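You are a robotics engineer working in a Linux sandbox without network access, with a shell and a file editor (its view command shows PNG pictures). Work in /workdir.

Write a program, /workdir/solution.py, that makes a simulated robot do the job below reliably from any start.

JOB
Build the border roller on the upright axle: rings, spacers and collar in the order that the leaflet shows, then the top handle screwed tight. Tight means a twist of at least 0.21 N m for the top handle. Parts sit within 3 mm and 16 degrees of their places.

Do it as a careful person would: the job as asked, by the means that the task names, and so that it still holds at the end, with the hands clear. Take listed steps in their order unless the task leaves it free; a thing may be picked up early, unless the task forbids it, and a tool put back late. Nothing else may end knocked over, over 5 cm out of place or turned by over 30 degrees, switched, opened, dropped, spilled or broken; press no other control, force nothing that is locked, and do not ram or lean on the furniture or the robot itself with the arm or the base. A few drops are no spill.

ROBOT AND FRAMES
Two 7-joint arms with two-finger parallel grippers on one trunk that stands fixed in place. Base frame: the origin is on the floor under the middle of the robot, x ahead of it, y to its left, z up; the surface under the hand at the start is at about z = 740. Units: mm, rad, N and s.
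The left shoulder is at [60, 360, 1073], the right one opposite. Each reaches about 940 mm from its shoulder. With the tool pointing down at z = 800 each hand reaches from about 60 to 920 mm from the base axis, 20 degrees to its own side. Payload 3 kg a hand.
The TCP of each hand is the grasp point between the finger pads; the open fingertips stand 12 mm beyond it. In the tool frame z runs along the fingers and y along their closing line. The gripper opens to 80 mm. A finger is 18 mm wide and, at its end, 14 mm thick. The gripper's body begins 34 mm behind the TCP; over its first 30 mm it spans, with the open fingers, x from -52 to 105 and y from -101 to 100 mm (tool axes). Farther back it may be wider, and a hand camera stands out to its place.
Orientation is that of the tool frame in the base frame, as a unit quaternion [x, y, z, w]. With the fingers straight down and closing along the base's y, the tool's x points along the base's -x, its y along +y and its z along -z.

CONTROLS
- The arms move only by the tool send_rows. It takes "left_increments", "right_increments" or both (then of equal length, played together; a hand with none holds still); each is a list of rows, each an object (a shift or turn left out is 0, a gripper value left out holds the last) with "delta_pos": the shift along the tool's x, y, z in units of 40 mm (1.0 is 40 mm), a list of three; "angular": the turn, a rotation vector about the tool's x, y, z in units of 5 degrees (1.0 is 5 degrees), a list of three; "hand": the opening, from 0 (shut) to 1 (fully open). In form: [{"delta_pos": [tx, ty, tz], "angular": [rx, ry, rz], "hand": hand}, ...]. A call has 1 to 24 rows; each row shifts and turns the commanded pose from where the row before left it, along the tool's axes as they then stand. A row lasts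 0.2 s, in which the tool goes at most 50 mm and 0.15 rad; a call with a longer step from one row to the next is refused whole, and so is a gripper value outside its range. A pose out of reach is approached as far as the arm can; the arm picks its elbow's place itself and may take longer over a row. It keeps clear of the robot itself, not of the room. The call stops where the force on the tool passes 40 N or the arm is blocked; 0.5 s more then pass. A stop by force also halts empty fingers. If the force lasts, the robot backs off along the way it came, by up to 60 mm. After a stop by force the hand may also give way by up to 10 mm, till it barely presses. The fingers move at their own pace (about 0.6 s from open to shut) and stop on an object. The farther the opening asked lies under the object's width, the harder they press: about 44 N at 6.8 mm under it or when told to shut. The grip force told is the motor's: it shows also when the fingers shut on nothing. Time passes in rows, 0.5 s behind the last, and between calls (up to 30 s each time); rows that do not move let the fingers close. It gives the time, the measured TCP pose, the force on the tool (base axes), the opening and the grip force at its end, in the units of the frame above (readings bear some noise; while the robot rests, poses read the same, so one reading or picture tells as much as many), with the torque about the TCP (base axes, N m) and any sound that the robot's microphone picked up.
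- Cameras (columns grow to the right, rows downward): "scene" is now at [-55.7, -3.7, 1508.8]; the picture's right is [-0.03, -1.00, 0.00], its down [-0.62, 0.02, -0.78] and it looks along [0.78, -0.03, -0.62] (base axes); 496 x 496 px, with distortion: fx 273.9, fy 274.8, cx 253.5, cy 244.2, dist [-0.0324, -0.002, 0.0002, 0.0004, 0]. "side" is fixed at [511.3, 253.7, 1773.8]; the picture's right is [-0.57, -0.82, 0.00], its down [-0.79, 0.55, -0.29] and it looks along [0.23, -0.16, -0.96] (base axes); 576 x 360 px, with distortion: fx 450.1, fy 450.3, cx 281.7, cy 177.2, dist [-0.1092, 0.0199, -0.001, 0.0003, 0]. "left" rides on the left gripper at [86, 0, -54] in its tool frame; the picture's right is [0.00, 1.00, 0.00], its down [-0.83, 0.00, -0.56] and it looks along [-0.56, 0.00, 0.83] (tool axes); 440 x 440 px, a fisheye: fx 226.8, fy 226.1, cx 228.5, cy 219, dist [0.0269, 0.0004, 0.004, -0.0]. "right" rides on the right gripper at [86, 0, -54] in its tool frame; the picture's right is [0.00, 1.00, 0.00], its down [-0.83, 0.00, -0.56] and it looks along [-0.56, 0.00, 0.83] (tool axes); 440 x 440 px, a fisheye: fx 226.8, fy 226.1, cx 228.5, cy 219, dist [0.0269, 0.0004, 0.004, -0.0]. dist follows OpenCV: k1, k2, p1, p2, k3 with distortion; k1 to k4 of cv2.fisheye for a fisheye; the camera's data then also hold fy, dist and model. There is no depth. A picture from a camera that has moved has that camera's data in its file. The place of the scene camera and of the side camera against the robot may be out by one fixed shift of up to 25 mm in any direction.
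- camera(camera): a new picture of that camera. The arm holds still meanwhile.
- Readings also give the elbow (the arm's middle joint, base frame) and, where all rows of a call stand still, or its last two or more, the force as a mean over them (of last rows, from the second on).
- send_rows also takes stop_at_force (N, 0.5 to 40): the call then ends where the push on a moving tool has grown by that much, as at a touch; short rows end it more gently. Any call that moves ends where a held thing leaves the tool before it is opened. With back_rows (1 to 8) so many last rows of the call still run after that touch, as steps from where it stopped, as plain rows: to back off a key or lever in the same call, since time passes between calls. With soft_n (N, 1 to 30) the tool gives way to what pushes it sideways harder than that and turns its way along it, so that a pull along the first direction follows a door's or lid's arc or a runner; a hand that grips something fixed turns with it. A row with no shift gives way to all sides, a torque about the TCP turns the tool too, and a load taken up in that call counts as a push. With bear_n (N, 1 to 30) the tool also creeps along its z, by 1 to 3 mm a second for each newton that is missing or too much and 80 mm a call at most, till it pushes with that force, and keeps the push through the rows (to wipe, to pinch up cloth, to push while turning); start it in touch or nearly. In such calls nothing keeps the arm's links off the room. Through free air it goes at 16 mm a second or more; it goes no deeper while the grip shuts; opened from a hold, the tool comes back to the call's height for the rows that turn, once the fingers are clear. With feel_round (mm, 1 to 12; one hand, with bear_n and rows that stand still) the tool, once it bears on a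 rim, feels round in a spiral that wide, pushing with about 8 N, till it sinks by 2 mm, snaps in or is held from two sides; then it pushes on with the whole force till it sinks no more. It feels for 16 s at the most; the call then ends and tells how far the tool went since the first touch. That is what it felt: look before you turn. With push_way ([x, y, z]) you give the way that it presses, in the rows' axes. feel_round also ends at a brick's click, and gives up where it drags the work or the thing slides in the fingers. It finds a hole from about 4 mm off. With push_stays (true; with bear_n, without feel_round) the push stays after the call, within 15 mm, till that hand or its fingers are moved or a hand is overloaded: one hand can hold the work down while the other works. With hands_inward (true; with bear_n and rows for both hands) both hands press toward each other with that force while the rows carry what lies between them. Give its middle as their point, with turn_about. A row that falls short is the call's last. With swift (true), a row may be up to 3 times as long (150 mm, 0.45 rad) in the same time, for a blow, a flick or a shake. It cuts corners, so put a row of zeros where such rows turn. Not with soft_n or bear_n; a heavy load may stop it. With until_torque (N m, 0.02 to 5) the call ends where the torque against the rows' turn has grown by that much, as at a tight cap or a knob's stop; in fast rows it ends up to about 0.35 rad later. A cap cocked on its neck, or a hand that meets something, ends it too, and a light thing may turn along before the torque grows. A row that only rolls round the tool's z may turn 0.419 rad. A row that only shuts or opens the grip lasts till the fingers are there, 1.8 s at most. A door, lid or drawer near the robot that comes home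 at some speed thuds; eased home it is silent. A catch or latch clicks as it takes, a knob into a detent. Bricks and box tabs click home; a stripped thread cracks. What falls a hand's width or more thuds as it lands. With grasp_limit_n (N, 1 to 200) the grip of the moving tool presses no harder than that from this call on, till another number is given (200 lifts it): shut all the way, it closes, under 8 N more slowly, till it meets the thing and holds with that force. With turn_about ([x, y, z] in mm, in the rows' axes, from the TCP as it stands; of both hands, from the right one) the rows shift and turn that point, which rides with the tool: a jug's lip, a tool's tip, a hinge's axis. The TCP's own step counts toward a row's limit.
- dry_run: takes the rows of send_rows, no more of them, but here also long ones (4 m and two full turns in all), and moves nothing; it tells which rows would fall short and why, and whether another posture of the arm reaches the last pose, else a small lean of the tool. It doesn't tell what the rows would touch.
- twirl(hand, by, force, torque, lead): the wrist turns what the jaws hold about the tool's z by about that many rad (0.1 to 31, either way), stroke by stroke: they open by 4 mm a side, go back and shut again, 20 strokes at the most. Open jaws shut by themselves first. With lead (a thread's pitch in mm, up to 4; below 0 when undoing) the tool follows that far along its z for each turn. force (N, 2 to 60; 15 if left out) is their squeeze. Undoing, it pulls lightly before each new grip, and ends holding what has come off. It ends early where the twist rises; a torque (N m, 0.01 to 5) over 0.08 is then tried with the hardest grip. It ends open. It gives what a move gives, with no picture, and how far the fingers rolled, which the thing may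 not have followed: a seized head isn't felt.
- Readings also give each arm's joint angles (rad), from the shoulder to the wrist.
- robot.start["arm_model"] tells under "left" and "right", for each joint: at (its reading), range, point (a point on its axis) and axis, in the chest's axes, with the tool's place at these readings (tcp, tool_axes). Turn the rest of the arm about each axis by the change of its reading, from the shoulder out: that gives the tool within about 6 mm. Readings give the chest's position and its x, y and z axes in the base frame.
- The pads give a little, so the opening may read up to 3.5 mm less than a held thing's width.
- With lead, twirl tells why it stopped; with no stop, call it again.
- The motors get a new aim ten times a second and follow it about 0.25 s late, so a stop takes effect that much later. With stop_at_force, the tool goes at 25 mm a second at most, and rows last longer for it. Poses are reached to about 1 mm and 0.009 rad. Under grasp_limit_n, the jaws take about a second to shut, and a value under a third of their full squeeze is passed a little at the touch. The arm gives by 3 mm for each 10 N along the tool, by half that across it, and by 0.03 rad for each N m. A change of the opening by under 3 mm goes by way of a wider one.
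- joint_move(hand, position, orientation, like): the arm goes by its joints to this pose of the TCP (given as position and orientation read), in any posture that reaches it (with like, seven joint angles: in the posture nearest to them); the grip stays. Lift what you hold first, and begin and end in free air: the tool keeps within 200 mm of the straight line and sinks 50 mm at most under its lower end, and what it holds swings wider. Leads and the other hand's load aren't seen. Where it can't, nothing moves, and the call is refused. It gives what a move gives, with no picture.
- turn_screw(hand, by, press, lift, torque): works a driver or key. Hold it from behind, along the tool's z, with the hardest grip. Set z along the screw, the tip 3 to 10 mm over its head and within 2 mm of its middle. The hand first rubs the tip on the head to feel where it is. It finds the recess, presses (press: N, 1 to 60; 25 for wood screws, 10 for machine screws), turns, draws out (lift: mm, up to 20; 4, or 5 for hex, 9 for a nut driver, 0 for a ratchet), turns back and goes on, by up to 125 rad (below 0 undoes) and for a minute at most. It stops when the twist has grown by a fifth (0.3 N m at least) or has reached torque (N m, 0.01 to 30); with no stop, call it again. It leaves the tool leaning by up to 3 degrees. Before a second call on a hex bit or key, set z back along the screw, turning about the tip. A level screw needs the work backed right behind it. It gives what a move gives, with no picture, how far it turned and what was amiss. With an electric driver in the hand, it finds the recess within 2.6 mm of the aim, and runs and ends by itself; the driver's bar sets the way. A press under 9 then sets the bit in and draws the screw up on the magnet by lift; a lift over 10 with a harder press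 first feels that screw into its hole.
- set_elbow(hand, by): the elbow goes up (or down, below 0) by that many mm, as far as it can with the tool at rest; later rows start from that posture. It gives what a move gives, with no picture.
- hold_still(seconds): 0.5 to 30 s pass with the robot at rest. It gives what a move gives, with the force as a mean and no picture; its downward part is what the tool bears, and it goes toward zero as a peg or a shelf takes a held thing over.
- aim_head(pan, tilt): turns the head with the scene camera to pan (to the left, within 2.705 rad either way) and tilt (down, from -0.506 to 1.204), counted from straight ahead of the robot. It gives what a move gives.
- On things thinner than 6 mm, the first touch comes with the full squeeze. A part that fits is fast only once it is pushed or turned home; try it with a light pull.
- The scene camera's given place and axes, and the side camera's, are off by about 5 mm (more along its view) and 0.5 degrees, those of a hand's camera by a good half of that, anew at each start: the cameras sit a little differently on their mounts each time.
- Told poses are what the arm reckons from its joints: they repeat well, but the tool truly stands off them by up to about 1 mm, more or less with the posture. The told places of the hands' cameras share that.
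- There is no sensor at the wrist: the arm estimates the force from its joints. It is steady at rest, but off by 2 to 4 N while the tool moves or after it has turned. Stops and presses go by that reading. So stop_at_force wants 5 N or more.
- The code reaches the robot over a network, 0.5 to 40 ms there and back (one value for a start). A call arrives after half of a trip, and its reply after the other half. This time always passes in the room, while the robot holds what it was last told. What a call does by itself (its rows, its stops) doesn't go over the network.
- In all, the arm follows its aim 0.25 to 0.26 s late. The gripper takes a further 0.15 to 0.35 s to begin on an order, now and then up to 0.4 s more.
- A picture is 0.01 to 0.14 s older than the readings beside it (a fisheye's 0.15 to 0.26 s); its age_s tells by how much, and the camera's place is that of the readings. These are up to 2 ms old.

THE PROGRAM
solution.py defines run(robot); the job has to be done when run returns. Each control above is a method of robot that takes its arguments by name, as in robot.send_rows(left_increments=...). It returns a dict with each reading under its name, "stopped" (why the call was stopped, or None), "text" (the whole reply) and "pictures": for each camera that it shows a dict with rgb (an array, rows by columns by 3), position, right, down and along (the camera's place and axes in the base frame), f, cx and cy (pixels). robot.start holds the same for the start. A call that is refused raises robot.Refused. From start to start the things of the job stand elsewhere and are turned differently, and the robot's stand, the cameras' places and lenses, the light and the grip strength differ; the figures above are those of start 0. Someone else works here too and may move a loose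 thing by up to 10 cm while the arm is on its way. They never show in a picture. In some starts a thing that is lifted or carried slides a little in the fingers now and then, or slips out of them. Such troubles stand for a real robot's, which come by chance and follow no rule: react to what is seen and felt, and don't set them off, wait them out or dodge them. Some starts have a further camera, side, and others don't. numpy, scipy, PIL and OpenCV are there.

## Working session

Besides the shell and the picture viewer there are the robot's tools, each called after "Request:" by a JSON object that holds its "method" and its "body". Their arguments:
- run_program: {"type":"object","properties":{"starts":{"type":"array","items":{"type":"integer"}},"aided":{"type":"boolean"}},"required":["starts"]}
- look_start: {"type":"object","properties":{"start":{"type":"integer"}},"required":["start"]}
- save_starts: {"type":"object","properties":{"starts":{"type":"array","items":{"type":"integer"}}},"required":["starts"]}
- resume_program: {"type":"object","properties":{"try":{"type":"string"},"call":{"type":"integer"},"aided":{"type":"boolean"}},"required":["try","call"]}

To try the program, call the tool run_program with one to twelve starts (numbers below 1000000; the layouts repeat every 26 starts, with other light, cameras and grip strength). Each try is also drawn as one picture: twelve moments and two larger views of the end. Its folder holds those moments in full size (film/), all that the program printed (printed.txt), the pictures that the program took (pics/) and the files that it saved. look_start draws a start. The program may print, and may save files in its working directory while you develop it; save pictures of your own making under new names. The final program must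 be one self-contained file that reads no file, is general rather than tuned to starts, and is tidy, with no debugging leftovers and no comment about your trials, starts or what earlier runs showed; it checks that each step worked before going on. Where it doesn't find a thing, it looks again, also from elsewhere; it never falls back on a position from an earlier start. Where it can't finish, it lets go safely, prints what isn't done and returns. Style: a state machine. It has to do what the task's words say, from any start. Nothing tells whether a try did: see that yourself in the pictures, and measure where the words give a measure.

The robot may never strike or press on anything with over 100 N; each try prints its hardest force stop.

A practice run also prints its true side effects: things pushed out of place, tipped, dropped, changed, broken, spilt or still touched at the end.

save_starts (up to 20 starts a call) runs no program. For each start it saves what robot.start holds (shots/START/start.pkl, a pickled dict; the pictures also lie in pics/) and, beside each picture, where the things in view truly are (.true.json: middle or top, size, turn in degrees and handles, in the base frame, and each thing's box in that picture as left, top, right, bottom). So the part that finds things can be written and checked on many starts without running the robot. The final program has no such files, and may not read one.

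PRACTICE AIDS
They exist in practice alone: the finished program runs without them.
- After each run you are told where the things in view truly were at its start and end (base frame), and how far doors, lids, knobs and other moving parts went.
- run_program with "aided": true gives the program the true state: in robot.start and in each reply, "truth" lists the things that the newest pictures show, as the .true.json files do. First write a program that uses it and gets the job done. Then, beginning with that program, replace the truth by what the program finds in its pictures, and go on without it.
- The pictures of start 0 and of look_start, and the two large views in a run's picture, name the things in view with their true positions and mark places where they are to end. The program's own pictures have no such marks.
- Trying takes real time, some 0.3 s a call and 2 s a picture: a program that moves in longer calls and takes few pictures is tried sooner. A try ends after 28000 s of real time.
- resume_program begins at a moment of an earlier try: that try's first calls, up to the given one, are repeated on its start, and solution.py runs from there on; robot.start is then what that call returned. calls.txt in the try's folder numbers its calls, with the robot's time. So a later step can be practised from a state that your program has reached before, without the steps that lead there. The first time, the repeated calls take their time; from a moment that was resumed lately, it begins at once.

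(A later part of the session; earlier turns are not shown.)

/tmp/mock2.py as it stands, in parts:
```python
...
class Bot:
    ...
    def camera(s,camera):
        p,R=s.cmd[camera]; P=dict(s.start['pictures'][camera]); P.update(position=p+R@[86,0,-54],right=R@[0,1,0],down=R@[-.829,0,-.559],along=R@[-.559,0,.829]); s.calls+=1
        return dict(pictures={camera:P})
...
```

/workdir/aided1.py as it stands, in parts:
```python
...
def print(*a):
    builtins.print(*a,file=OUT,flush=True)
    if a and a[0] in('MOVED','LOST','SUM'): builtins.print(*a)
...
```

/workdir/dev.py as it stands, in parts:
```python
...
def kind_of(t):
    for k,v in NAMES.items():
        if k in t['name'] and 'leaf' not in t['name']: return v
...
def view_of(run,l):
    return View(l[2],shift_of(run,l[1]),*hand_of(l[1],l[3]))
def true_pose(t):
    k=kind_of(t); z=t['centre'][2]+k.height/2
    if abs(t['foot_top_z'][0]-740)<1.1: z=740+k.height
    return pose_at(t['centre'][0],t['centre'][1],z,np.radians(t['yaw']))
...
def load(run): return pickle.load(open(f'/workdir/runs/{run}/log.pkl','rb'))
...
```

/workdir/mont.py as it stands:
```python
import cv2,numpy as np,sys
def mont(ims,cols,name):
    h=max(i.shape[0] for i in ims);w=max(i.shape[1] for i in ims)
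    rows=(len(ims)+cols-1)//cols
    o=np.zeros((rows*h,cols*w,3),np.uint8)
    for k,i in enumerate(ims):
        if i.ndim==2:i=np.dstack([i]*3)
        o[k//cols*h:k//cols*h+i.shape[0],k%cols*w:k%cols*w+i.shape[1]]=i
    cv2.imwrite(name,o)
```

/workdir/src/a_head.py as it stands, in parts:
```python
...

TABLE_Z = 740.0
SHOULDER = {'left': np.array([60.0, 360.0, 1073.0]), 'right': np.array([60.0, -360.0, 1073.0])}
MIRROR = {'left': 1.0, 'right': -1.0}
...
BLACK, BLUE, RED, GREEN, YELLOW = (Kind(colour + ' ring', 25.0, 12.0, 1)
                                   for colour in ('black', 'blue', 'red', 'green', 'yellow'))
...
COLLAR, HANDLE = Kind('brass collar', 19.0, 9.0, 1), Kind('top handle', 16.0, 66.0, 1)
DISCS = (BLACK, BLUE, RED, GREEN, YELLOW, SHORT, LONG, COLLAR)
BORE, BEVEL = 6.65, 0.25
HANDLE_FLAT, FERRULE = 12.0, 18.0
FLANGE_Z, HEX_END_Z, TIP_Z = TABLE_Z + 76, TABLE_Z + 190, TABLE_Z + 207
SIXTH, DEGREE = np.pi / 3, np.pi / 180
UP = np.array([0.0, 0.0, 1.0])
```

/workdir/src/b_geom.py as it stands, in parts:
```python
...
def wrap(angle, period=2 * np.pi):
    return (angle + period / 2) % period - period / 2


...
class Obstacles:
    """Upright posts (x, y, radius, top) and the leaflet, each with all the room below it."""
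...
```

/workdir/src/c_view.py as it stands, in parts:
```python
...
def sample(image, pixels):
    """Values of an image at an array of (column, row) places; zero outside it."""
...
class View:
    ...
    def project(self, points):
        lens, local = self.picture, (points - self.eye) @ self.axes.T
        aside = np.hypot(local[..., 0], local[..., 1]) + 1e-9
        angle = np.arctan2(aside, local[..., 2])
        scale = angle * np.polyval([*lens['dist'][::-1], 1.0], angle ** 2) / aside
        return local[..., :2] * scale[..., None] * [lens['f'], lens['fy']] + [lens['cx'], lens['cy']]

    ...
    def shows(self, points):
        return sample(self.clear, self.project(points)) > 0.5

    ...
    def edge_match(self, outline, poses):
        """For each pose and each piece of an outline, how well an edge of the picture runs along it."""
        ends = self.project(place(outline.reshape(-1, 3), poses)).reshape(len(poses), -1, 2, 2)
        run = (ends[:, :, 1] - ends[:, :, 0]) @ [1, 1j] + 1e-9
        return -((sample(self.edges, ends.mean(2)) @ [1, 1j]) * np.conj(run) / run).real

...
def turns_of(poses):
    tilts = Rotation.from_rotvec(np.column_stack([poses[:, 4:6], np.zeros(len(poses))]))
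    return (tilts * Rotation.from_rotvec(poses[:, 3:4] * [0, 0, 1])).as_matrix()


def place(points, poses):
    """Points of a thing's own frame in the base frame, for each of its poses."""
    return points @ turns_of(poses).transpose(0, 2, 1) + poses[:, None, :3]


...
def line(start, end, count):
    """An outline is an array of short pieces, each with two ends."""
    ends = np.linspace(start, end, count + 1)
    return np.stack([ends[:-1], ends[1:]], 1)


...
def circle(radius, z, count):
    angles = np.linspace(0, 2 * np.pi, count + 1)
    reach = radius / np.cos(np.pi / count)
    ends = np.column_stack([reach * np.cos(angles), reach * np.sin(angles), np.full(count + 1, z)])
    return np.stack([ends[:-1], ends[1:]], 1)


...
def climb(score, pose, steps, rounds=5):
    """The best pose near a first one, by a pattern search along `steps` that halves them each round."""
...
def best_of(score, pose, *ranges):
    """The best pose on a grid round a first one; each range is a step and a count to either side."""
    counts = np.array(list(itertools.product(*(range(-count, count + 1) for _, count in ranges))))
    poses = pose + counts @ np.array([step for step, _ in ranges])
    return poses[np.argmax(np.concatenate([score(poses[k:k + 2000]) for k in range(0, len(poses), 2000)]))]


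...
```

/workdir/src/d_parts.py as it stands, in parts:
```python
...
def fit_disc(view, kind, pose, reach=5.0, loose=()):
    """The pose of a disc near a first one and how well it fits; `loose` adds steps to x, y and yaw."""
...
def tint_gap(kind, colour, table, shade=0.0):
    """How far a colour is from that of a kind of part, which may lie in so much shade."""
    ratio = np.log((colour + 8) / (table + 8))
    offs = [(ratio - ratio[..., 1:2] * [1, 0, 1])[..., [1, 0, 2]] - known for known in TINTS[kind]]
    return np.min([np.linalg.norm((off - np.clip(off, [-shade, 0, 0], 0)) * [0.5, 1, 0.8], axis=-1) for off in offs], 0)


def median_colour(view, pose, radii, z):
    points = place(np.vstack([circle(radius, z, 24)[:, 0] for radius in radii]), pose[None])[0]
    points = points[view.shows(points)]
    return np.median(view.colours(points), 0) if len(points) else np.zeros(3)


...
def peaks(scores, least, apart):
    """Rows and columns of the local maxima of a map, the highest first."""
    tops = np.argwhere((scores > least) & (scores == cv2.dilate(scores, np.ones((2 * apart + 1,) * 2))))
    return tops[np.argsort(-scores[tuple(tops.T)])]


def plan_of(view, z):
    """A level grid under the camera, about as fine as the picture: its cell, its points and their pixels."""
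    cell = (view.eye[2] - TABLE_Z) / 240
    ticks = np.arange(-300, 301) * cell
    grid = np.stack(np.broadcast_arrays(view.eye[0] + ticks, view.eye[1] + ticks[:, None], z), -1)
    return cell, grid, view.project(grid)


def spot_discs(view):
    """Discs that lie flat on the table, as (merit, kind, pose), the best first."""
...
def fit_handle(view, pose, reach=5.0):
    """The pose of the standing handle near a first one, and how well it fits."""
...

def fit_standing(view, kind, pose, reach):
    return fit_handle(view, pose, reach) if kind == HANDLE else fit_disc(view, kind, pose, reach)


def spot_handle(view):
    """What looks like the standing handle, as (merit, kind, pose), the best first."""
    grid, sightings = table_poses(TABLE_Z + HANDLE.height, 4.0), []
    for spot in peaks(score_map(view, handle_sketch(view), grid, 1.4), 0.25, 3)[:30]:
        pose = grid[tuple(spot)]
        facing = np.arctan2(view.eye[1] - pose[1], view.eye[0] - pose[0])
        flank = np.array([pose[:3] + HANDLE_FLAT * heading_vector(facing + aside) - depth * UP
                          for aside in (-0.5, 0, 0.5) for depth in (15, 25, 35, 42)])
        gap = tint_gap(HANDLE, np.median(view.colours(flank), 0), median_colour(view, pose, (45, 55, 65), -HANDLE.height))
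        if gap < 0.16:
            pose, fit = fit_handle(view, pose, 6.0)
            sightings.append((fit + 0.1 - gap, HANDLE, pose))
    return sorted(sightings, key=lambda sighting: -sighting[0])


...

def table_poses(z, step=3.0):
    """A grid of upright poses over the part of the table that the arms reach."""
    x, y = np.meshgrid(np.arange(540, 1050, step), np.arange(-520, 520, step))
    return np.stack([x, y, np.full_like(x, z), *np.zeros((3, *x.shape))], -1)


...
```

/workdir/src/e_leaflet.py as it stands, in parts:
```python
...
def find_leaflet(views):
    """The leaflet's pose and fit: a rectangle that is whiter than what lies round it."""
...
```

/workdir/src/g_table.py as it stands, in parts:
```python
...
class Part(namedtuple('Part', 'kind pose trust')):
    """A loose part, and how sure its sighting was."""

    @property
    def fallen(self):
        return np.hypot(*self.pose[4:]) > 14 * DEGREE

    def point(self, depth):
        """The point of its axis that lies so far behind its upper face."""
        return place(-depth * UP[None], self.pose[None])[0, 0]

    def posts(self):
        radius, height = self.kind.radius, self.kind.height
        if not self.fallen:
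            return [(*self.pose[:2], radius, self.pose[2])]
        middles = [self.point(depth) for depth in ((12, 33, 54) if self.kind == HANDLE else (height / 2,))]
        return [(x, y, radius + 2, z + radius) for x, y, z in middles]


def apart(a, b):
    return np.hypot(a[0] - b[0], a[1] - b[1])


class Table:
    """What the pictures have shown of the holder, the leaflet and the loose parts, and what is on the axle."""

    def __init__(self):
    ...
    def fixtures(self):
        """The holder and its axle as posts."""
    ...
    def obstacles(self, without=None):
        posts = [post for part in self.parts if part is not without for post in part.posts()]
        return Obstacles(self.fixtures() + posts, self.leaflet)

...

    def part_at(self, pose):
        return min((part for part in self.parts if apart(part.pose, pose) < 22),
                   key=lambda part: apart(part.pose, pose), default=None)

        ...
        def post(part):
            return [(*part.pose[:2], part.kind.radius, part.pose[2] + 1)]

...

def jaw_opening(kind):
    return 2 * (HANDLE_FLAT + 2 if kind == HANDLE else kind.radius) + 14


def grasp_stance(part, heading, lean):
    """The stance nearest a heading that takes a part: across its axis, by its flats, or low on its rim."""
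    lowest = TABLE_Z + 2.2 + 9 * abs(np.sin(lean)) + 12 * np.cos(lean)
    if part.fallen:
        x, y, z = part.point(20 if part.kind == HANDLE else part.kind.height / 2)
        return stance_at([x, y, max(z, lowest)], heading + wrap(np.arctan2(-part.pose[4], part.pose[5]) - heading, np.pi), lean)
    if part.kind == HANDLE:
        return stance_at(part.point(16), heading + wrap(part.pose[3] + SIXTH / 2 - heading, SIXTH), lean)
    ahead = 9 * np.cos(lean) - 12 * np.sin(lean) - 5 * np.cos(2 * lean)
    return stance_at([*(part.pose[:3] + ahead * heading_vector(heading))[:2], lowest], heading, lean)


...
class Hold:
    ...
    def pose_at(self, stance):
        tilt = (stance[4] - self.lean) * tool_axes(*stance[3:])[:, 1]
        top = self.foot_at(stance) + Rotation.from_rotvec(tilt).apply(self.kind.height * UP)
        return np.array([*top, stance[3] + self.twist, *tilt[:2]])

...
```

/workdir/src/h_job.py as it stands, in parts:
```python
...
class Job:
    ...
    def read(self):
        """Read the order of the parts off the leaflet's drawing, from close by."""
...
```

```bash
cd /workdir && cat > src/d_tumbled.py <<'E'


# ---------------------------------------------------------------- parts that have fallen over

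def fallen_poses(kind, eye, lies):
    """Poses of a part that touches the table, each turned about its own axis to face `eye`.

    A lie is x and y of the part's middle, the direction in which its axis tips, and how far it does.
    """
    x, y, way, tilt = lies.T
    axes = np.column_stack([np.sin(tilt) * np.cos(way), np.sin(tilt) * np.sin(way), np.cos(tilt)])
    z = TABLE_Z + kind.radius * np.abs(np.sin(tilt)) + kind.height / 2 * np.abs(np.cos(tilt))
    poses = np.column_stack([np.column_stack([x, y, z]) + axes * kind.height / 2,
                             np.zeros(len(lies)), -tilt * np.sin(way), tilt * np.cos(way)])
    sights = np.einsum('ni,nij->nj', eye - poses[:, :3], turns_of(poses))
    poses[:, 3] = np.arctan2(sights[:, 1], sights[:, 0])
    return poses


def fallen_matcher(view, kind):
    """A score for lies: the part's flanks, the near halves of its rims, and whichever end faces the camera."""
    radius, foot = kind.radius, -kind.height
    if kind == HANDLE:
        rims, bores = [circle(13, -3, 12), circle(radius, foot + FERRULE, 12), circle(radius, foot, 12)], []
        flank = np.vstack([line([0, 13, -6], [0, 13, -44], 9), line([0, radius, -50], [0, radius, foot], 4)])
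    else:
        rims = [circle(radius, z, 32) for z in (0, *(WHITE_LINE if kind == BLACK else ()), foot)]
        bores = [circle(1.05 * BORE, z, 8) for z in (0, foot)]
        flank = line([0, radius, -1.5], [0, radius, foot + 1.5], 5)
    near, far = ([rim[sign * rim.mean(1)[:, 0] > 0] for rim in rims] for sign in (1, -1))
    sides = np.vstack([flank, flank * [1, -1, 1], *near])
    upper, lower = np.vstack([far[0], *bores[:1]]), np.vstack([far[-1], *bores[1:]])

    def score(lies):
        poses = fallen_poses(kind, view.eye, lies)
        above = ((view.eye - poses[:, :3]) * turns_of(poses)[:, :, 2]).sum(1) > foot / 2
        end = np.where(above[:, None], view.edge_match(upper, poses), view.edge_match(lower, poses))
        return np.hstack([view.edge_match(sides, poses), end]).mean(1)
    return score


def fit_fallen(view, kind, middle, reach, slants):
    """The pose of a fallen part near a first middle and one of some (way, tilt), and how well it fits."""
    score = fallen_matcher(view, kind)
    step = max(1.5, 1.5 * np.linalg.norm(middle - view.eye) / view.picture['f'])
    steps, count = np.diag([step, step, 0.1, 0.1])[:3 if kind == HANDLE else 4], int(np.ceil(reach / step))
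    lies = np.array([best_of(score, np.array([*middle[:2], *slant]), (steps[0], count), (steps[1], count))
                     for slant in slants])
    lie, fit = max((climb(score, lie, steps / 2, 3) for lie in lies[np.argsort(-score(lies))[:5]]),
                   key=lambda found: found[1])
    return fallen_poses(kind, view.eye, lie[None])[0], fit


def alike_and_bare(kind, colours, table):
    """Which colours are those of a kind of part, and which those of the bare table, lit or in shade."""
    gap, table_gap = tint_gap(kind, colours, table, 0.6), tint_gap(None, colours, table, 1.0)
    alike = gap < np.minimum(0.3, table_gap)
    return alike, ~alike & (table_gap < 0.16)


def doubt(view, kind, pose):
    """What speaks against a sighting: a silhouette of another colour, or no bare table round it."""
    def silhouette(margin):
        rims = np.vstack([circle(kind.radius + margin, z, 16)[:, 0] for z in (margin, -kind.height - margin)])
        hull = cv2.convexHull(np.int32(view.project(place(rims, pose[None])[0]).round()))
        return cv2.fillConvexPoly(np.zeros_like(view.clear), hull, 1) > 0

    inside, band = silhouette(-1), silhouette(10) & ~silhouette(3) & (view.clear > 0)
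    if not inside.any() or not band.any() or view.clear[inside].mean() < 0.9:
        return 1.0
    table = np.median(view.image[band], 0)
    alike, bare = alike_and_bare(kind, view.image[inside], table)[0], alike_and_bare(kind, view.image[band], table)[1]
    return max(0.0, 0.35 - alike.mean()) + 1.5 * (1 - bare.mean()) ** 2


def spot_fallen(view, kind, is_open):
    """Parts of a kind that stand on edge, lean or lie at places that are `is_open`, as (merit, kind, pose)."""
    cell, grid, pixels = plan_of(view, TABLE_Z + kind.radius)
    colours, clear = sample(view.image, pixels), sample(view.clear, pixels) > 0.5
    coarse = np.where(clear[..., None], colours, np.median(colours[clear], 0))[::5, ::5].astype(np.uint8)
    table = cv2.resize(cv2.medianBlur(coarse, 2 * int(16 / cell) + 1), clear.shape).astype(np.float32)
    (alike, bare), size = alike_and_bare(kind, colours, table), max(kind.radius, kind.height / 2)
    outer, inner = (cv2.blur(np.float32(bare | ~clear), (2 * int(k * (size + 2) / cell) + 1,) * 2) for k in (2, 1))
    blobs = cv2.GaussianBlur(np.float32(alike & clear), (0, 0), size / 2 / cell) * np.clip(4 * outer - inner, 0, 3) ** 2
    spots = [grid[tuple(spot)] for spot in peaks(blobs, 0.5, int(size / cell))[:30]]

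    ways, sightings = np.arange(24) * np.pi / 12, []
    slants = [*itertools.product(ways if kind == HANDLE else ways[:12], [np.pi / 2]),
              *itertools.product([] if kind == HANDLE else ways[::2], [0.3, 0.65, 1.1])]
    for middle in [spot for spot in spots if is_open(spot)][:3]:
        pose, fit = fit_fallen(view, kind, middle, 0.6 * size, slants)
        sightings.append((fit - doubt(view, kind, pose) - 0.06, kind, pose))
    return sightings
E
python - <<'E'
s=open('/workdir/src/a_head.py').read()
s=s.replace("BORE, BEVEL = 6.65, 0.25\n","BORE, BEVEL = 6.65, 0.25\nWHITE_LINE = (-4.0, -8.0)\n")
open('/workdir/src/a_head.py','w').write(s)
s=open('/workdir/src/g_table.py').read()
s=s.replace('''    def point(self, depth):
        """The point of its axis that lies so far behind its upper face."""
        return place(-depth * UP[None], self.pose[None])[0, 0]
''','''    @property
    def way(self):
        """The direction in which its axis tips."""
        return np.arctan2(-self.pose[4], self.pose[5])

    @property
    def middle(self):
        return self.point(self.kind.height / 2)

    def point(self, depth):
        """The point of its axis that lies so far behind its upper face."""
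        return place(-depth * UP[None], self.pose[None])[0, 0]

    def seen(self, view, reach):
        """The part as a view shows it within reach of where it was, with the fit for its trust."""
        if self.fallen:
            found = fit_fallen(view, self.kind, self.middle, reach, [(self.way, np.hypot(*self.pose[4:]))])
        elif self.kind == HANDLE:
            found = fit_handle(view, self.pose, reach)
        else:
            found = fit_disc(view, self.kind, self.pose, reach)
        return Part(self.kind, *found)
''')
a=s.index("    def part_at(self"); b=s.index("def jaw_opening")
s=s[:a]+'''    def part_at(self, point):
        return min((part for part in self.parts if apart(part.middle, point) < 22),
                   key=lambda part: apart(part.middle, point), default=None)

    def remove(self, gone):
        self.parts = [part for part in self.parts if part is not gone]

    def sightings(self, view, sought):
        """The upright parts that a view shows, and fallen ones of the kind sought, without mere lookalikes."""
        def sight(point, posts, leaflet=None):
            """How much room the line of sight to a point has."""
            return Obstacles(posts, leaflet).gap(np.linspace(point[:3], view.eye, 60))

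        def is_open(point):
            return on_table(point) and sight(point, self.fixtures() + handle_posts, self.leaflet) > 3

        upright = [Part(kind, pose, merit) for merit, kind, pose in spot_discs(view) + spot_handle(view)
                   if merit > 0.36 and sight(pose, self.fixtures(), self.leaflet) > 5]
        discs = [part for part in upright if part.kind != HANDLE]
        seen = [part for part in upright if part.kind == HANDLE
                and all(disc.trust < 0.52 or sight(disc.pose, part.posts()) > -6 for disc in discs)][:1]
        seen += [disc for disc in discs if all(sight(disc.pose, part.posts()) > 1 for part in seen)]
        if sought is None:
            return seen
        handle_posts = [post for part in seen + self.parts if part.kind == HANDLE != sought for post in part.posts()]
        for merit, kind, pose in spot_fallen(view, sought, is_open):
            part = Part(kind, pose, merit)
            rivals = [other for other in seen if apart(other.middle, part.middle) < max(18, 0.6 * kind.height)]
            if merit > 0.32 and is_open(part.middle) and all(merit > rival.trust for rival in rivals):
                if not part.fallen:
                    part = part._replace(pose=pose_at(*part.middle[:2], TABLE_Z + kind.height))
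                seen = [other for other in seen if not any(other is rival for rival in rivals)] + [part]
        return seen

    def in_plain_view(self, view, part):
        others = [post for post in self.obstacles(part).posts if post[3] > TABLE_Z + 30]
        rim = part.middle + circle(part.kind.radius + 5, 0, 8)[:, 0]
        return (apart(part.middle, view.eye) < 0.8 * (view.eye[2] - part.middle[2]) and view.shows(rim).all()
                and Obstacles(others, self.leaflet).gap(np.linspace(rim, view.eye, 40).reshape(-1, 3)) > 3)

    def note(self, view, sought=None):
        """Bring the list of loose parts up to date with a view."""
        seen = [part._replace(trust=part.trust - np.linalg.norm(part.pose[:3] - view.eye) / 2000)
                for part in self.sightings(view, sought)]
        for old in list(self.parts):
            new = next((part for part in seen if apart(part.middle, old.middle) < 22), None)
            if new is None:
                if old.kind != HANDLE and (old.kind == sought or not old.fallen) and self.in_plain_view(view, old):
                    self.remove(old)
            elif new.trust > old.trust - 0.1 or self.in_plain_view(view, new) and new.kind == old.kind:
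                self.remove(old)
            else:
                seen = [part for part in seen if part is not new]
        self.parts += seen


'''+s[b:]
s=s.replace("heading + wrap(np.arctan2(-part.pose[4], part.pose[5]) - heading, np.pi), lean)","heading + wrap(part.way - heading, np.pi), lean)")
s=s.replace("middles = [self.point(depth) for depth in ((12, 33, 54) if self.kind == HANDLE else (height / 2,))]","middles = [self.point(depth) for depth in (12, 33, 54)] if self.kind == HANDLE else [self.middle]")
s=s.replace("        radius, height = self.kind.radius, self.kind.height\n        if not self.fallen:","        radius = self.kind.radius\n        if not self.fallen:")
open('/workdir/src/g_table.py','w').write(s)
s=open('/workdir/src/d_parts.py').read()
a=s.index("def fit_standing"); b=s.index("def spot_handle")
s=s[:a]+s[b:]
s=s.replace('''def table_poses(z, step=3.0):
    """A grid of upright poses over the part of the table that the arms reach."""
    x, y = np.meshgrid(np.arange(540, 1050, step), np.arange(-520, 520, step))
''','''def on_table(point):
    return TABLE_XS[0] < point[0] < TABLE_XS[1] and TABLE_YS[0] < point[1] < TABLE_YS[1]


def table_poses(z, step):
    """A grid of upright poses over the part of the table that the arms reach."""
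    x, y = np.meshgrid(np.arange(*TABLE_XS, step), np.arange(*TABLE_YS, step))
''')
open('/workdir/src/d_parts.py','w').write(s)
s=open('/workdir/src/a_head.py').read()
s=s.replace("TABLE_Z = 740.0\n","TABLE_Z, TABLE_XS, TABLE_YS = 740.0, (540, 1050), (-560, 520)\n")
open('/workdir/src/a_head.py','w').write(s)
E
cat > t26.py <<'E'
from dev import *
from multiprocessing import Pool
cv2.setNumThreads(1)
def job(a):
    run,i=a; l=load(run)[i]; v=view_of(run,l); out=[]
    T=Table(); T.holder=pose_at(777,10,740,0); T.leaflet=LEAF[run]; T.stack=[BLACK]*l[5][1]
    D,H=spot_discs(v),spot_handle(v); G=spot_fallen.__globals__; keep=G['spot_discs'],G['spot_handle']; G['spot_discs'],G['spot_handle']=(lambda v:D),(lambda v:H)
    ts=[t for t in (l[4] or []) if kind_of(t)]
    for t in ts:
        if kind_of(t)==HANDLE: T.parts=[Part(HANDLE,true_pose(t),1)] if t['tilt']<10 else [Part(HANDLE,fallen_poses(HANDLE,v.eye,np.array([[*t['centre'][:2],{'7':0.82,'3':0.15}[run[-1]],np.pi/2]]))[0],1)]
    for k in (*DISCS,HANDLE):
        for p in T.sightings(v,k):
            if p.kind!=k: continue
            near=min(ts,key=lambda t:np.linalg.norm(t['centre']-p.middle),default=None)
            out.append(dict(run=run,i=i,kind=k.name,fit=p.trust,pose=p.pose,fallen=p.fallen,d=np.linalg.norm(near['centre']-p.middle) if near else 999,near=near and kind_of(near).name,tilt=near and near['tilt'],dist=np.linalg.norm(p.middle-v.eye)))
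        for t in ts:
            c=np.array(t['centre'],float); d=c-v.eye
            if kind_of(t)==k and 30<t['tilt']<150 and c[2]<775 and np.hypot(*d[:2])<1.1*-d[2] and v.shows(c+circle(25,0,8)[:,0]).all() and Obstacles(T.fixtures(),T.leaflet).gap(np.linspace(c,v.eye,60))>5:
                out.append(dict(run=run,i=i,kind=k.name,want=c,dist=np.linalg.norm(d)))
    G['spot_discs'],G['spot_handle']=keep
    return out
LEAF={}
for run in ('017_start7','017_start13','015_start5'):
    LEAF[run]=find_leaflet([view_of(run,l) for l in load(run)[:6]])[0]
jobs=[('017_start7',i) for i in range(7,44)]+[('017_start13',i) for i in range(11,49)]+[('015_start5',i) for i in range(36,53)]
with Pool() as P: R=sum(P.map(job,jobs),[])
pickle.dump(R,open('/tmp/R.pkl','wb'))
E
cat > t27.py <<'E'
from dev import *
R=pickle.load(open('/tmp/R.pkl','rb')); S=[r for r in R if 'fit' in r]; W=[r for r in R if 'want' in r]
for k in (*DISCS,HANDLE):
    res=[]
    for w in W:
        if w['kind']!=k.name: continue
        c=[s for s in S if (s['run'],s['i'],s['kind'])==(w['run'],w['i'],w['kind']) and np.linalg.norm(Part(k,s['pose'],0).middle-w['want'])<20]
        res.append('%d:%.2f/%.0f%s'%(w['dist']/10,c[0]['fit'],c[0]['d'],'' if c[0]['fallen'] else 'FLAT') if c else '%d:MISS%s-%d'%(w['dist']/10,w['run'][-1],w['i']))
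    print(k.name,'TRUE',' '.join(res))
    F=[s for s in S if s['kind']==k.name and not (s['near']==k.name and s['d']<20 and (30<s['tilt']<150)==s['fallen'])]
    print('   false',' '.join('%s-%d@%d:%.2f%s[%s]'%(s['run'][-1],s['i'],s['dist']/10,s['fit'],'' if s['fallen'] else 'FLAT',s['near'][:3] if s['d']<35 else '') for s in F))
E
time OMP_NUM_THREADS=1 OPENBLAS_NUM_THREADS=1 python t26.py; python t27.py
```

```text
black ring TRUE 16:0.46/1 16:MISS3-13 23:0.58/1 15:MISS3-19 23:MISS3-28 25:MISS3-29 27:MISS3-30 29:MISS3-31 30:MISS3-32 36:MISS3-33 51:MISS3-37 52:0.55/11 15:0.61/1 19:0.63/1
   false 7-26@47:0.50[sho] 7-27@37:0.37FLAT[blu] 7-29@38:0.56[bla] 7-33@59:0.40[sho] 7-35@59:0.48[sho] 3-33@37:0.45FLAT[bla] 3-37@53:0.60FLAT[bla]
blue ring TRUE 16:0.46/1 43:0.61/0 37:0.49/0 35:0.54/1 50:0.63/0 52:0.55/2 40:0.51/1 40:0.51/2 17:0.50/1 16:0.60/1 21:0.61/2 18:0.49/1 36:0.45/2 37:0.54/1 36:0.56/0 15:0.58/2 15:0.66/2
   false 
red ring TRUE 16:0.56/1 50:0.52/9 52:0.55/1 37:0.43/1 39:0.47/2 35:0.49/1 39:0.50/1 16:0.33/1 16:0.58/2 25:0.54/1 38:0.38/10 34:0.41/1 42:0.51/1 16:0.36/1 16:0.57/1 15:0.57/2
   false 
green ring TRUE 16:MISS7-13 8:MISS7-14 19:0.53/1 38:MISS7-26 34:MISS7-27 44:0.55/1 45:0.36/5 45:0.41/6 47:MISS7-35 17:0.56/0 16:0.52/1 16:0.46/1 21:0.56/2 27:0.59/2 29:0.55/2 31:0.54/3 32:0.53/3 33:0.49/3 43:0.55/3 45:0.49/1 46:0.53/1 15:0.56/2
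   false 5-37@40:0.68[gre]
yellow ring TRUE 16:0.55/1 37:0.41/0 40:0.47/2 36:0.45/3 15:0.61/1 16:0.54/2 31:0.52/2 32:0.50/3 34:0.49/3 35:0.48/3 36:0.46/3 48:0.46/3 52:0.35/8 40:0.44/3 40:0.45/1 15:0.50/2
   false 7-17@29:0.33[top] 3-12@16:0.35FLAT[yel] 5-49@60:0.36[yel]
short brown spacer TRUE 17:0.35/0 39:0.37/5 37:0.43/3 46:0.48/1 43:0.45/2 37:0.49/1 37:0.38/6 17:0.51/1
   false 7-26@51:0.63[sho] 7-28@51:0.66[sho] 7-31@38:0.71[sho] 7-32@37:0.66[sho] 7-33@40:0.70[sho] 7-34@37:0.70[sho] 7-36@39:0.71[sho] 3-28@26:0.67[sho] 3-29@28:0.68[sho] 3-30@30:0.69[sho] 3-31@32:0.68[sho] 3-32@33:0.68[sho] 3-33@38:0.66[sho] 3-37@52:0.64[sho] 3-37@41:0.68[sho] 3-38@37:0.69[sho] 3-39@52:0.64[sho] 3-40@45:0.65[sho] 5-36@55:0.59[sho] 5-37@52:0.63[sho] 5-39@54:0.64[sho] 5-45@41:0.61[sho] 5-46@42:0.64[sho] 5-47@37:0.67[sho] 5-48@37:0.62[sho] 5-50@37:0.66[sho] 5-51@40:0.68[sho] 5-52@46:0.68[sho]
long white spacer TRUE 35:0.55/2 37:0.57/1 34:0.54/1 40:0.45/3 40:0.46/7 45:0.43/5 44:0.45/2 45:0.41/3
   false 7-11@22:0.32[] 7-16@14:0.34[] 7-23@25:0.58[] 7-25@38:0.75[lon] 7-31@61:0.49[lon] 7-41@23:0.44[] 3-15@17:0.40[gre] 3-23@17:0.53[blu] 3-35@39:0.72[lon] 3-36@40:0.68[lon] 3-44@20:0.44[] 5-44@58:0.33[lon]
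brass collar TRUE 
   false 7-8@11:0.42[yel] 7-13@32:0.33[] 7-23@24:0.53[] 7-32@61:0.38FLAT[lon] 7-35@48:0.47[gre] 7-36@45:0.63[bra] 7-41@17:0.38[blu] 3-12@14:0.35[] 3-37@40:0.46[yel] 3-38@41:0.39[yel] 3-40@42:0.69[bra] 5-36@35:0.36[lon] 5-39@41:0.38FLAT[lon] 5-45@43:0.37[lon] 5-47@44:0.37[lon]
top handle TRUE 15:0.51/3 54:0.39/10 43:0.38/2 43:0.42/2 41:0.45/3 37:0.38/3 35:0.48/2 37:0.36/2 47:0.42/9 47:0.45/9 16:0.51/3 14:0.51/2 39:0.42/3 37:0.37/2 38:0.43/3 36:0.48/3 38:0.45/2 43:0.45/8 18:0.56/2 18:0.43/2
   false 7-17@34:0.41[top] 7-19@31:0.45[top] 5-37@60:0.57[top] 5-39@60:0.53[top]
real	3m55.315s
user	7m11.462s
sys	0m9.425s
```

```bash
cd /workdir && python - <<'E'
s=open('src/d_tumbled.py').read()
s=s.replace('''    """A score for lies: the part's flanks, the near halves of its rims, and whichever end faces the camera."""''','''    """A score for lies: the flanks, the near halves of the rims and the end that faces the camera.

    Where a lie fits hardly better than standing upright does, upright wins.
    """''')
s=s.replace("        return np.hstack([view.edge_match(sides, poses), end]).mean(1)\n","        return np.hstack([view.edge_match(sides, poses), end]).mean(1) + 0.07 * np.exp(-(lies[:, 3] / 0.12) ** 2)\n")
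s=s.replace('''    gap, table_gap = tint_gap(kind, colours, table, 0.6), tint_gap(None, colours, table, 1.0)
    alike = gap < np.minimum(0.3, table_gap)
    return alike, ~alike & (table_gap < 0.16)
''','''    alike = tint_gap(kind, colours, table, 0.6) < np.minimum(0.3, tint_gap(None, colours, table, 0.7))
    return alike, ~alike & (tint_gap(None, colours, table, 1.0) < 0.16)
''')
s=s.replace('''    slants = [*itertools.product(ways if kind == HANDLE else ways[:12], [np.pi / 2]),
              *itertools.product([] if kind == HANDLE else ways[::2], [0.3, 0.65, 1.1])]
''','''    slants = [(way, np.pi / 2) for way in ways]
    if kind != HANDLE:
        slants = [(0.0, 0.0), *slants[:12], *itertools.product(ways[::2], (0.3, 0.65, 1.1))]
''')
s=s.replace("fit - doubt(view, kind, pose) - 0.06, kind, pose","fit - doubt(view, kind, pose) - 0.04, kind, pose")
open('src/d_tumbled.py','w').write(s)
E
time OMP_NUM_THREADS=1 OPENBLAS_NUM_THREADS=1 python t26.py; python t27.py
```

```text
black ring TRUE 16:0.48/1 16:0.40/5 23:0.60/1 15:MISS3-19 23:MISS3-28 25:MISS3-29 27:MISS3-30 29:MISS3-31 30:MISS3-32 36:MISS3-33 51:MISS3-37 52:0.57/11 15:0.63/1 19:0.65/1
   false 7-27@37:0.37FLAT[blu] 7-33@59:0.46[sho] 7-35@59:0.54[sho] 3-33@37:0.58FLAT[bla] 3-37@53:0.66FLAT[bla]
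blue ring TRUE 16:0.48/1 43:0.63/0 37:0.51/0 35:0.54/19FLAT 50:0.65/0 52:0.57/2 40:0.53/2 40:0.53/2 17:0.52/1 16:0.62/1 21:0.63/2 18:0.51/1 36:0.47/2 37:0.56/1 36:0.58/0 15:0.60/2 15:0.68/2
   false 7-27@37:0.54FLAT[blu]
red ring TRUE 16:0.58/1 50:0.54/9 52:0.57/1 37:0.45/1 39:0.49/2 35:0.51/1 39:0.52/1 16:0.35/1 16:0.60/2 25:0.56/1 38:0.40/10 34:0.43/1 42:0.53/1 16:0.38/1 16:0.59/1 15:0.59/2
   false 
green ring TRUE 16:MISS7-13 8:MISS7-14 19:0.55/1 38:MISS7-26 34:MISS7-27 44:0.57/1 45:0.38/5 45:0.43/6 47:MISS7-35 17:0.58/0 16:0.54/1 16:0.48/1 21:0.58/2 27:0.61/2 29:0.57/2 31:0.56/3 32:0.55/3 33:0.51/3 43:0.57/3 45:0.51/1 46:MISS3-38 15:0.58/2
   false 3-35@61:0.60FLAT[gre] 3-38@48:0.61FLAT[gre]
yellow ring TRUE 16:0.57/1 37:0.43/0 40:0.49/2 36:0.47/3 15:0.63/1 16:0.56/2 31:0.54/2 32:0.52/3 34:0.51/3 35:0.50/3 36:0.48/3 48:0.48/3 52:0.37/8 40:0.46/3 40:0.47/1 15:0.52/2
   false 7-17@29:0.35[top] 7-36@46:0.46FLAT[bra] 3-12@16:0.37FLAT[yel] 5-49@60:0.38[yel]
short brown spacer TRUE 17:0.37/0 39:0.39/5 37:0.45/3 46:0.56/12FLAT 43:0.53/12FLAT 37:0.51/1 37:0.42/12FLAT 17:0.53/1
   false 7-26@48:0.56FLAT[sho] 7-27@44:0.53FLAT[sho] 7-28@47:0.41FLAT[sho] 7-30@38:0.42FLAT[sho] 3-28@26:0.69[sho] 3-28@24:0.33[bla] 3-29@28:0.70[sho] 3-29@26:0.35[bla] 3-30@30:0.71[sho] 3-30@28:0.33[bla] 3-31@32:0.70[sho] 3-32@33:0.70[sho] 3-32@31:0.36[bla] 3-33@38:0.67[sho] 3-37@41:0.70[sho] 5-36@55:0.61[sho] 5-39@54:0.66[sho] 5-45@41:0.63[sho] 5-46@42:0.66[sho] 5-50@37:0.68[sho]
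long white spacer TRUE 35:0.57/2 37:0.59/1 34:0.56/1 40:0.47/3 40:0.48/7 45:0.45/5 44:0.47/2 45:0.43/3
   false 7-11@22:0.34[] 7-16@14:0.36[] 7-23@25:0.60[] 7-41@23:0.46[] 3-15@17:0.42[gre] 3-23@17:0.55[blu] 3-35@39:0.74[lon] 3-44@20:0.46[] 5-44@58:0.35[lon]
brass collar TRUE 
   false 7-8@11:0.44[yel] 7-13@32:0.35[] 7-23@24:0.55[] 7-24@39:0.34FLAT[yel] 7-31@62:0.38FLAT[lon] 7-32@61:0.47FLAT[lon] 7-35@48:0.49[gre] 7-41@17:0.40[blu] 3-12@14:0.37[] 3-37@40:0.48[yel] 3-38@41:0.41[yel] 3-43@15:0.33[yel] 5-36@36:0.43FLAT[lon] 5-37@39:0.32FLAT[lon] 5-39@41:0.47FLAT[lon] 5-45@44:0.33[lon] 5-47@44:0.39[lon]
top handle TRUE 15:0.53/3 54:0.41/10 43:0.40/2 43:0.44/2 41:0.47/3 37:0.40/3 35:0.50/2 37:0.38/2 47:0.44/9 47:0.47/9 16:0.53/3 14:0.53/2 39:0.44/3 37:0.39/2 38:0.45/3 36:0.50/3 38:0.47/2 43:0.47/8 18:0.58/2 18:0.45/2
   false 7-17@34:0.43[top] 7-19@31:0.47[top] 7-35@61:0.34[bla] 5-37@60:0.59[top] 5-39@60:0.55[top]
real	4m13.503s
user	7m45.039s
sys	0m12.226s
```

```bash
cd /workdir && sed -i 's/all(merit > rival.trust for rival in rivals)/all(rival.trust < min(merit, 0.53) for rival in rivals)/' src/g_table.py && cat > t30.py <<'E'
from dev import *
for run,i,k,c in [('017_start13',28,BLACK,(770,277,765)),('017_start13',30,BLACK,(770,277,765)),('017_start13',19,BLACK,(770,277,765)),('017_start7',13,GREEN,(669,156,765)),('017_start7',27,GREEN,(669,156,765))]:
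    l=load(run)[i]; v=view_of(run,l); c=np.array([t['centre'] for t in l[4] if kind_of(t)==k][0])
    spots=[]
    S=spot_fallen(v,k,lambda p:spots.append(p) or on_table(p))
    print(i,[(n,round(apart(p,c))) for n,p in enumerate(spots) if apart(p,c)<40],[(round(m,2),round(doubt(v,k,p),2),round(apart(Part(k,p,0).middle,c))) for m,_,p in S])
    p,f=fit_fallen(v,k,c,5,[(w,np.pi/2) for w in np.arange(12)*np.pi/12]); print('   true fit',round(f,2),round(doubt(v,k,p),2),Part(k,p,0).middle-c)
    tab=median_colour(v,pose_at(*c[:2],740),(45,55,65),0)
    col=v.colours(place(np.array([[25*np.cos(a),25*np.sin(a),z] for z in (-2,-6,-10) for a in (-.5,.5)]),p[None])[0]); r=np.log((col+8)/(tab+8))
    print('   ',np.column_stack([r[:,1],r[:,0]-r[:,1],r[:,2]-r[:,1]]).round(2).tolist())
E
python t30.py
```

```text
28 [(2, 3)] [(np.float64(0.2), np.float64(0.26), 227), (np.float64(-0.29), np.float64(0.56), 246), (np.float64(0.3), np.float64(0.21), 9)]
   true fit 0.6 0.02 [ 0.59 -1.76  0.33]
    [[-1.2400000095367432, -0.009999999776482582, 0.11999999731779099], [-1.25, -0.029999999329447746, 0.1599999964237213], [0.2199999988079071, -0.07000000029802322, 0.15000000596046448], [0.23000000417232513, -0.07000000029802322, 0.14000000059604645], [-1.2000000476837158, 0.029999999329447746, 0.09000000357627869], [-1.3899999856948853, 0.009999999776482582, -0.009999999776482582]]
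30 [(3, 5)] [(np.float64(-0.29), np.float64(0.69), 216), (np.float64(0.21), np.float64(0.22), 228), (np.float64(0.3), np.float64(0.22), 8)]
   true fit 0.58 0.1 [ 0.69 -1.84  0.27]
    [[-1.3799999952316284, 0.009999999776482582, 0.12999999523162842], [-1.2100000381469727, 0.009999999776482582, 0.10999999940395355], [0.18000000715255737, -0.05999999865889549, 0.14000000059604645], [0.20999999344348907, -0.07000000029802322, 0.14000000059604645], [-1.1799999475479126, 0.029999999329447746, -0.05999999865889549], [-1.100000023841858, 0.05000000074505806, -0.019999999552965164]]
19 [(1, 3)] [(np.float64(-0.29), np.float64(0.65), 216), (np.float64(0.27), np.float64(0.14), 8)]
   true fit 0.6 0.11 [ 0.56 -5.25  0.21]
    [[0.1899999976158142, -0.05999999865889549, 0.11999999731779099], [0.2199999988079071, -0.07000000029802322, 0.11999999731779099], [-1.2000000476837158, -0.029999999329447746, 0.25], [-1.2400000095367432, -0.05999999865889549, 0.20000000298023224], [-0.09000000357627869, -0.009999999776482582, 0.009999999776482582], [-0.03999999910593033, -0.009999999776482582, -0.0]]
13 [(0, 1)] [(np.float64(0.23), np.float64(0.15), 9)]
   true fit 0.47 0.05 [ 0.38 -0.19  0.  ]
    [[-0.25999999046325684, -0.7900000214576721, -0.4300000071525574], [-0.46000000834465027, -0.8199999928474426, -0.44999998807907104], [-0.38999998569488525, -0.8399999737739563, -0.5], [-0.12999999523162842, -0.3199999928474426, -0.10000000149011612], [-0.46000000834465027, -0.8500000238418579, -0.5], [-0.5, -0.8199999928474426, -0.44999998807907104]]
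27 [(0, 2)] [(np.float64(0.31), np.float64(0.09), 10)]
   true fit 0.45 0.0 [0.29 0.29 0.21]
    [[0.12999999523162842, -0.20999999344348907, -0.0], [0.20999999344348907, -0.1899999976158142, 0.019999999552965164], [0.25, -0.11999999731779099, 0.07999999821186066], [0.3100000023841858, -0.12999999523162842, 0.07999999821186066], [-0.27000001072883606, -0.2800000011920929, -0.23999999463558197], [-0.11999999731779099, -0.23999999463558197, -0.15000000596046448]]
```

```bash
cd /workdir && python - <<'E'
s=open('src/d_tumbled.py').read()
a=s.index("def alike_and_bare"); b=s.index("def doubt")
ab=s[a:b]; s=s[:a]+s[b:]
s=s.replace("def fallen_matcher(view, kind):",ab+"def fallen_matcher(view, kind, table):")
s=s.replace('''    """A score for lies: the flanks, the near halves of the rims and the end that faces the camera.

    Where a lie fits hardly better than standing upright does, upright wins.
    """''','''    """A score for lies, from a part's colour and the edges of its flank and of the end that faces the camera.

    Where a lie fits hardly better than standing upright does, upright wins.
    """''')
s=s.replace('''
    def score(lies):
        poses = fallen_poses(kind, view.eye, lies)
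''','''    skin = np.vstack([circle(flank[0, 0, 1], z, 12)[[-2, -3, 0, 1, 2], 0] for z in (0.15 * foot, 0.85 * foot)])
    alike = np.float32(alike_and_bare(kind, view.image, table)[0])

    def score(lies):
        poses = fallen_poses(kind, view.eye, lies)
''')
s=s.replace("[[-2, -3, 0, 1, 2], 0]","[[-2, -1, 0, 1, 2], 0]")
s=s.replace("        return np.hstack([view.edge_match(sides, poses), end]).mean(1) + 0.07 * np.exp(-(lies[:, 3] / 0.12) ** 2)\n",
"""        return (np.hstack([view.edge_match(sides, poses), end]).mean(1) + 0.07 * np.exp(-(lies[:, 3] / 0.12) ** 2)
                + 0.2 * sample(alike, view.project(place(skin, poses))).mean(1) - 0.12)
""")
s=s.replace("    score = fallen_matcher(view, kind)\n","    score = fallen_matcher(view, kind, median_colour(view, pose_at(*middle[:2], TABLE_Z), (45, 55, 65), 0))\n")
open('src/d_tumbled.py','w').write(s)
E
time OMP_NUM_THREADS=1 OPENBLAS_NUM_THREADS=1 python t26.py; python t27.py
```

```text
black ring TRUE 16:0.54/1 16:0.61/1 23:0.54/1 15:0.33/1 23:MISS3-28 25:MISS3-29 27:MISS3-30 29:MISS3-31 30:0.36/3 36:0.47/3 51:MISS3-37 52:0.50/13 15:0.60/1 19:0.59/1
   false 7-27@37:0.37FLAT[blu] 7-35@59:0.42[sho] 3-37@53:0.56FLAT[bla]
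blue ring TRUE 16:0.54/1 43:0.57/0 37:0.43/0 35:0.51/1 50:0.53/0 52:0.51/4 40:0.41/1 40:0.35/7 17:0.55/1 16:0.64/1 21:0.57/2 18:0.54/1 36:0.43/2 37:0.47/6 36:0.47/1 15:0.56/2 15:0.70/2
   false 
red ring TRUE 16:0.63/1 50:0.52/2 52:0.55/1 37:0.39/1 39:0.37/2 35:0.44/1 39:0.46/1 16:0.38/1 16:0.64/2 25:0.51/1 38:0.37/3 34:0.38/4 42:0.49/1 16:0.42/0 16:0.61/1 15:0.61/1
   false 
green ring TRUE 16:0.43/0 8:MISS7-14 19:0.57/1 38:MISS7-26 34:0.32/10 44:0.47/3 45:MISS7-33 45:0.40/8 47:MISS7-35 17:0.58/1 16:0.56/1 16:0.54/1 21:0.56/1 27:0.61/2 29:0.55/2 31:0.55/3 32:0.51/3 33:0.48/3 43:0.51/3 45:MISS3-37 46:MISS3-38 15:0.57/2
   false 3-35@61:0.58FLAT[gre] 3-37@47:0.43FLAT[gre] 3-38@48:0.49FLAT[gre]
yellow ring TRUE 16:0.65/1 37:0.46/1 40:0.47/3 36:0.51/3 15:0.66/1 16:0.59/2 31:0.58/2 32:0.55/2 34:0.55/2 35:0.51/2 36:0.50/2 48:0.49/4 52:0.40/9 40:0.48/5 40:0.48/2 15:0.52/2
   false 5-49@60:0.37[yel]
short brown spacer TRUE 17:0.42/0 39:0.40/4 37:0.42/1 46:0.56/2 43:0.53/2 37:0.58/1 37:0.50/4 17:0.54/1
   false 7-24@43:0.40[] 5-50@37:0.59[sho]
long white spacer TRUE 35:0.60/2 37:0.61/2 34:0.59/1 40:0.63/3 40:0.47/7 45:0.44/6 44:0.52/2 45:0.44/6
   false 7-23@25:0.68[] 7-31@61:0.48[lon] 3-23@17:0.46[blu] 3-29@33:0.32[] 3-44@20:0.45[] 5-51@57:0.35[] 5-52@62:0.33[] 5-52@63:0.46[]
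brass collar TRUE 
   false 7-22@34:0.49[] 7-23@24:0.61[] 7-24@38:0.36[yel] 7-26@38:0.38[blu] 7-32@61:0.35FLAT[lon] 7-35@48:0.37[gre] 7-41@17:0.37[blu] 3-12@14:0.41[] 3-17@33:0.39[] 3-23@16:0.44[blu] 3-30@35:0.34[] 3-32@37:0.33[] 3-36@53:0.40[yel] 3-37@40:0.49[yel] 3-38@41:0.43[yel] 3-43@15:0.37[yel] 5-39@41:0.34FLAT[lon] 5-41@41:0.35[lon]
top handle TRUE 15:0.50/3 54:0.40/11 43:0.38/2 43:0.42/2 41:0.45/3 37:0.38/3 35:0.45/2 37:0.32/2 47:0.42/9 47:0.48/9 16:0.49/3 14:0.47/2 39:0.40/3 37:MISS3-36 38:0.38/3 36:0.45/3 38:0.46/2 43:0.40/8 18:0.44/4 18:0.41/2
   false 7-17@34:0.51[top] 7-19@31:0.55[top] 5-37@59:0.65[top] 5-39@59:0.62[top]
real	4m17.677s
user	7m51.653s
sys	0m15.556s
```

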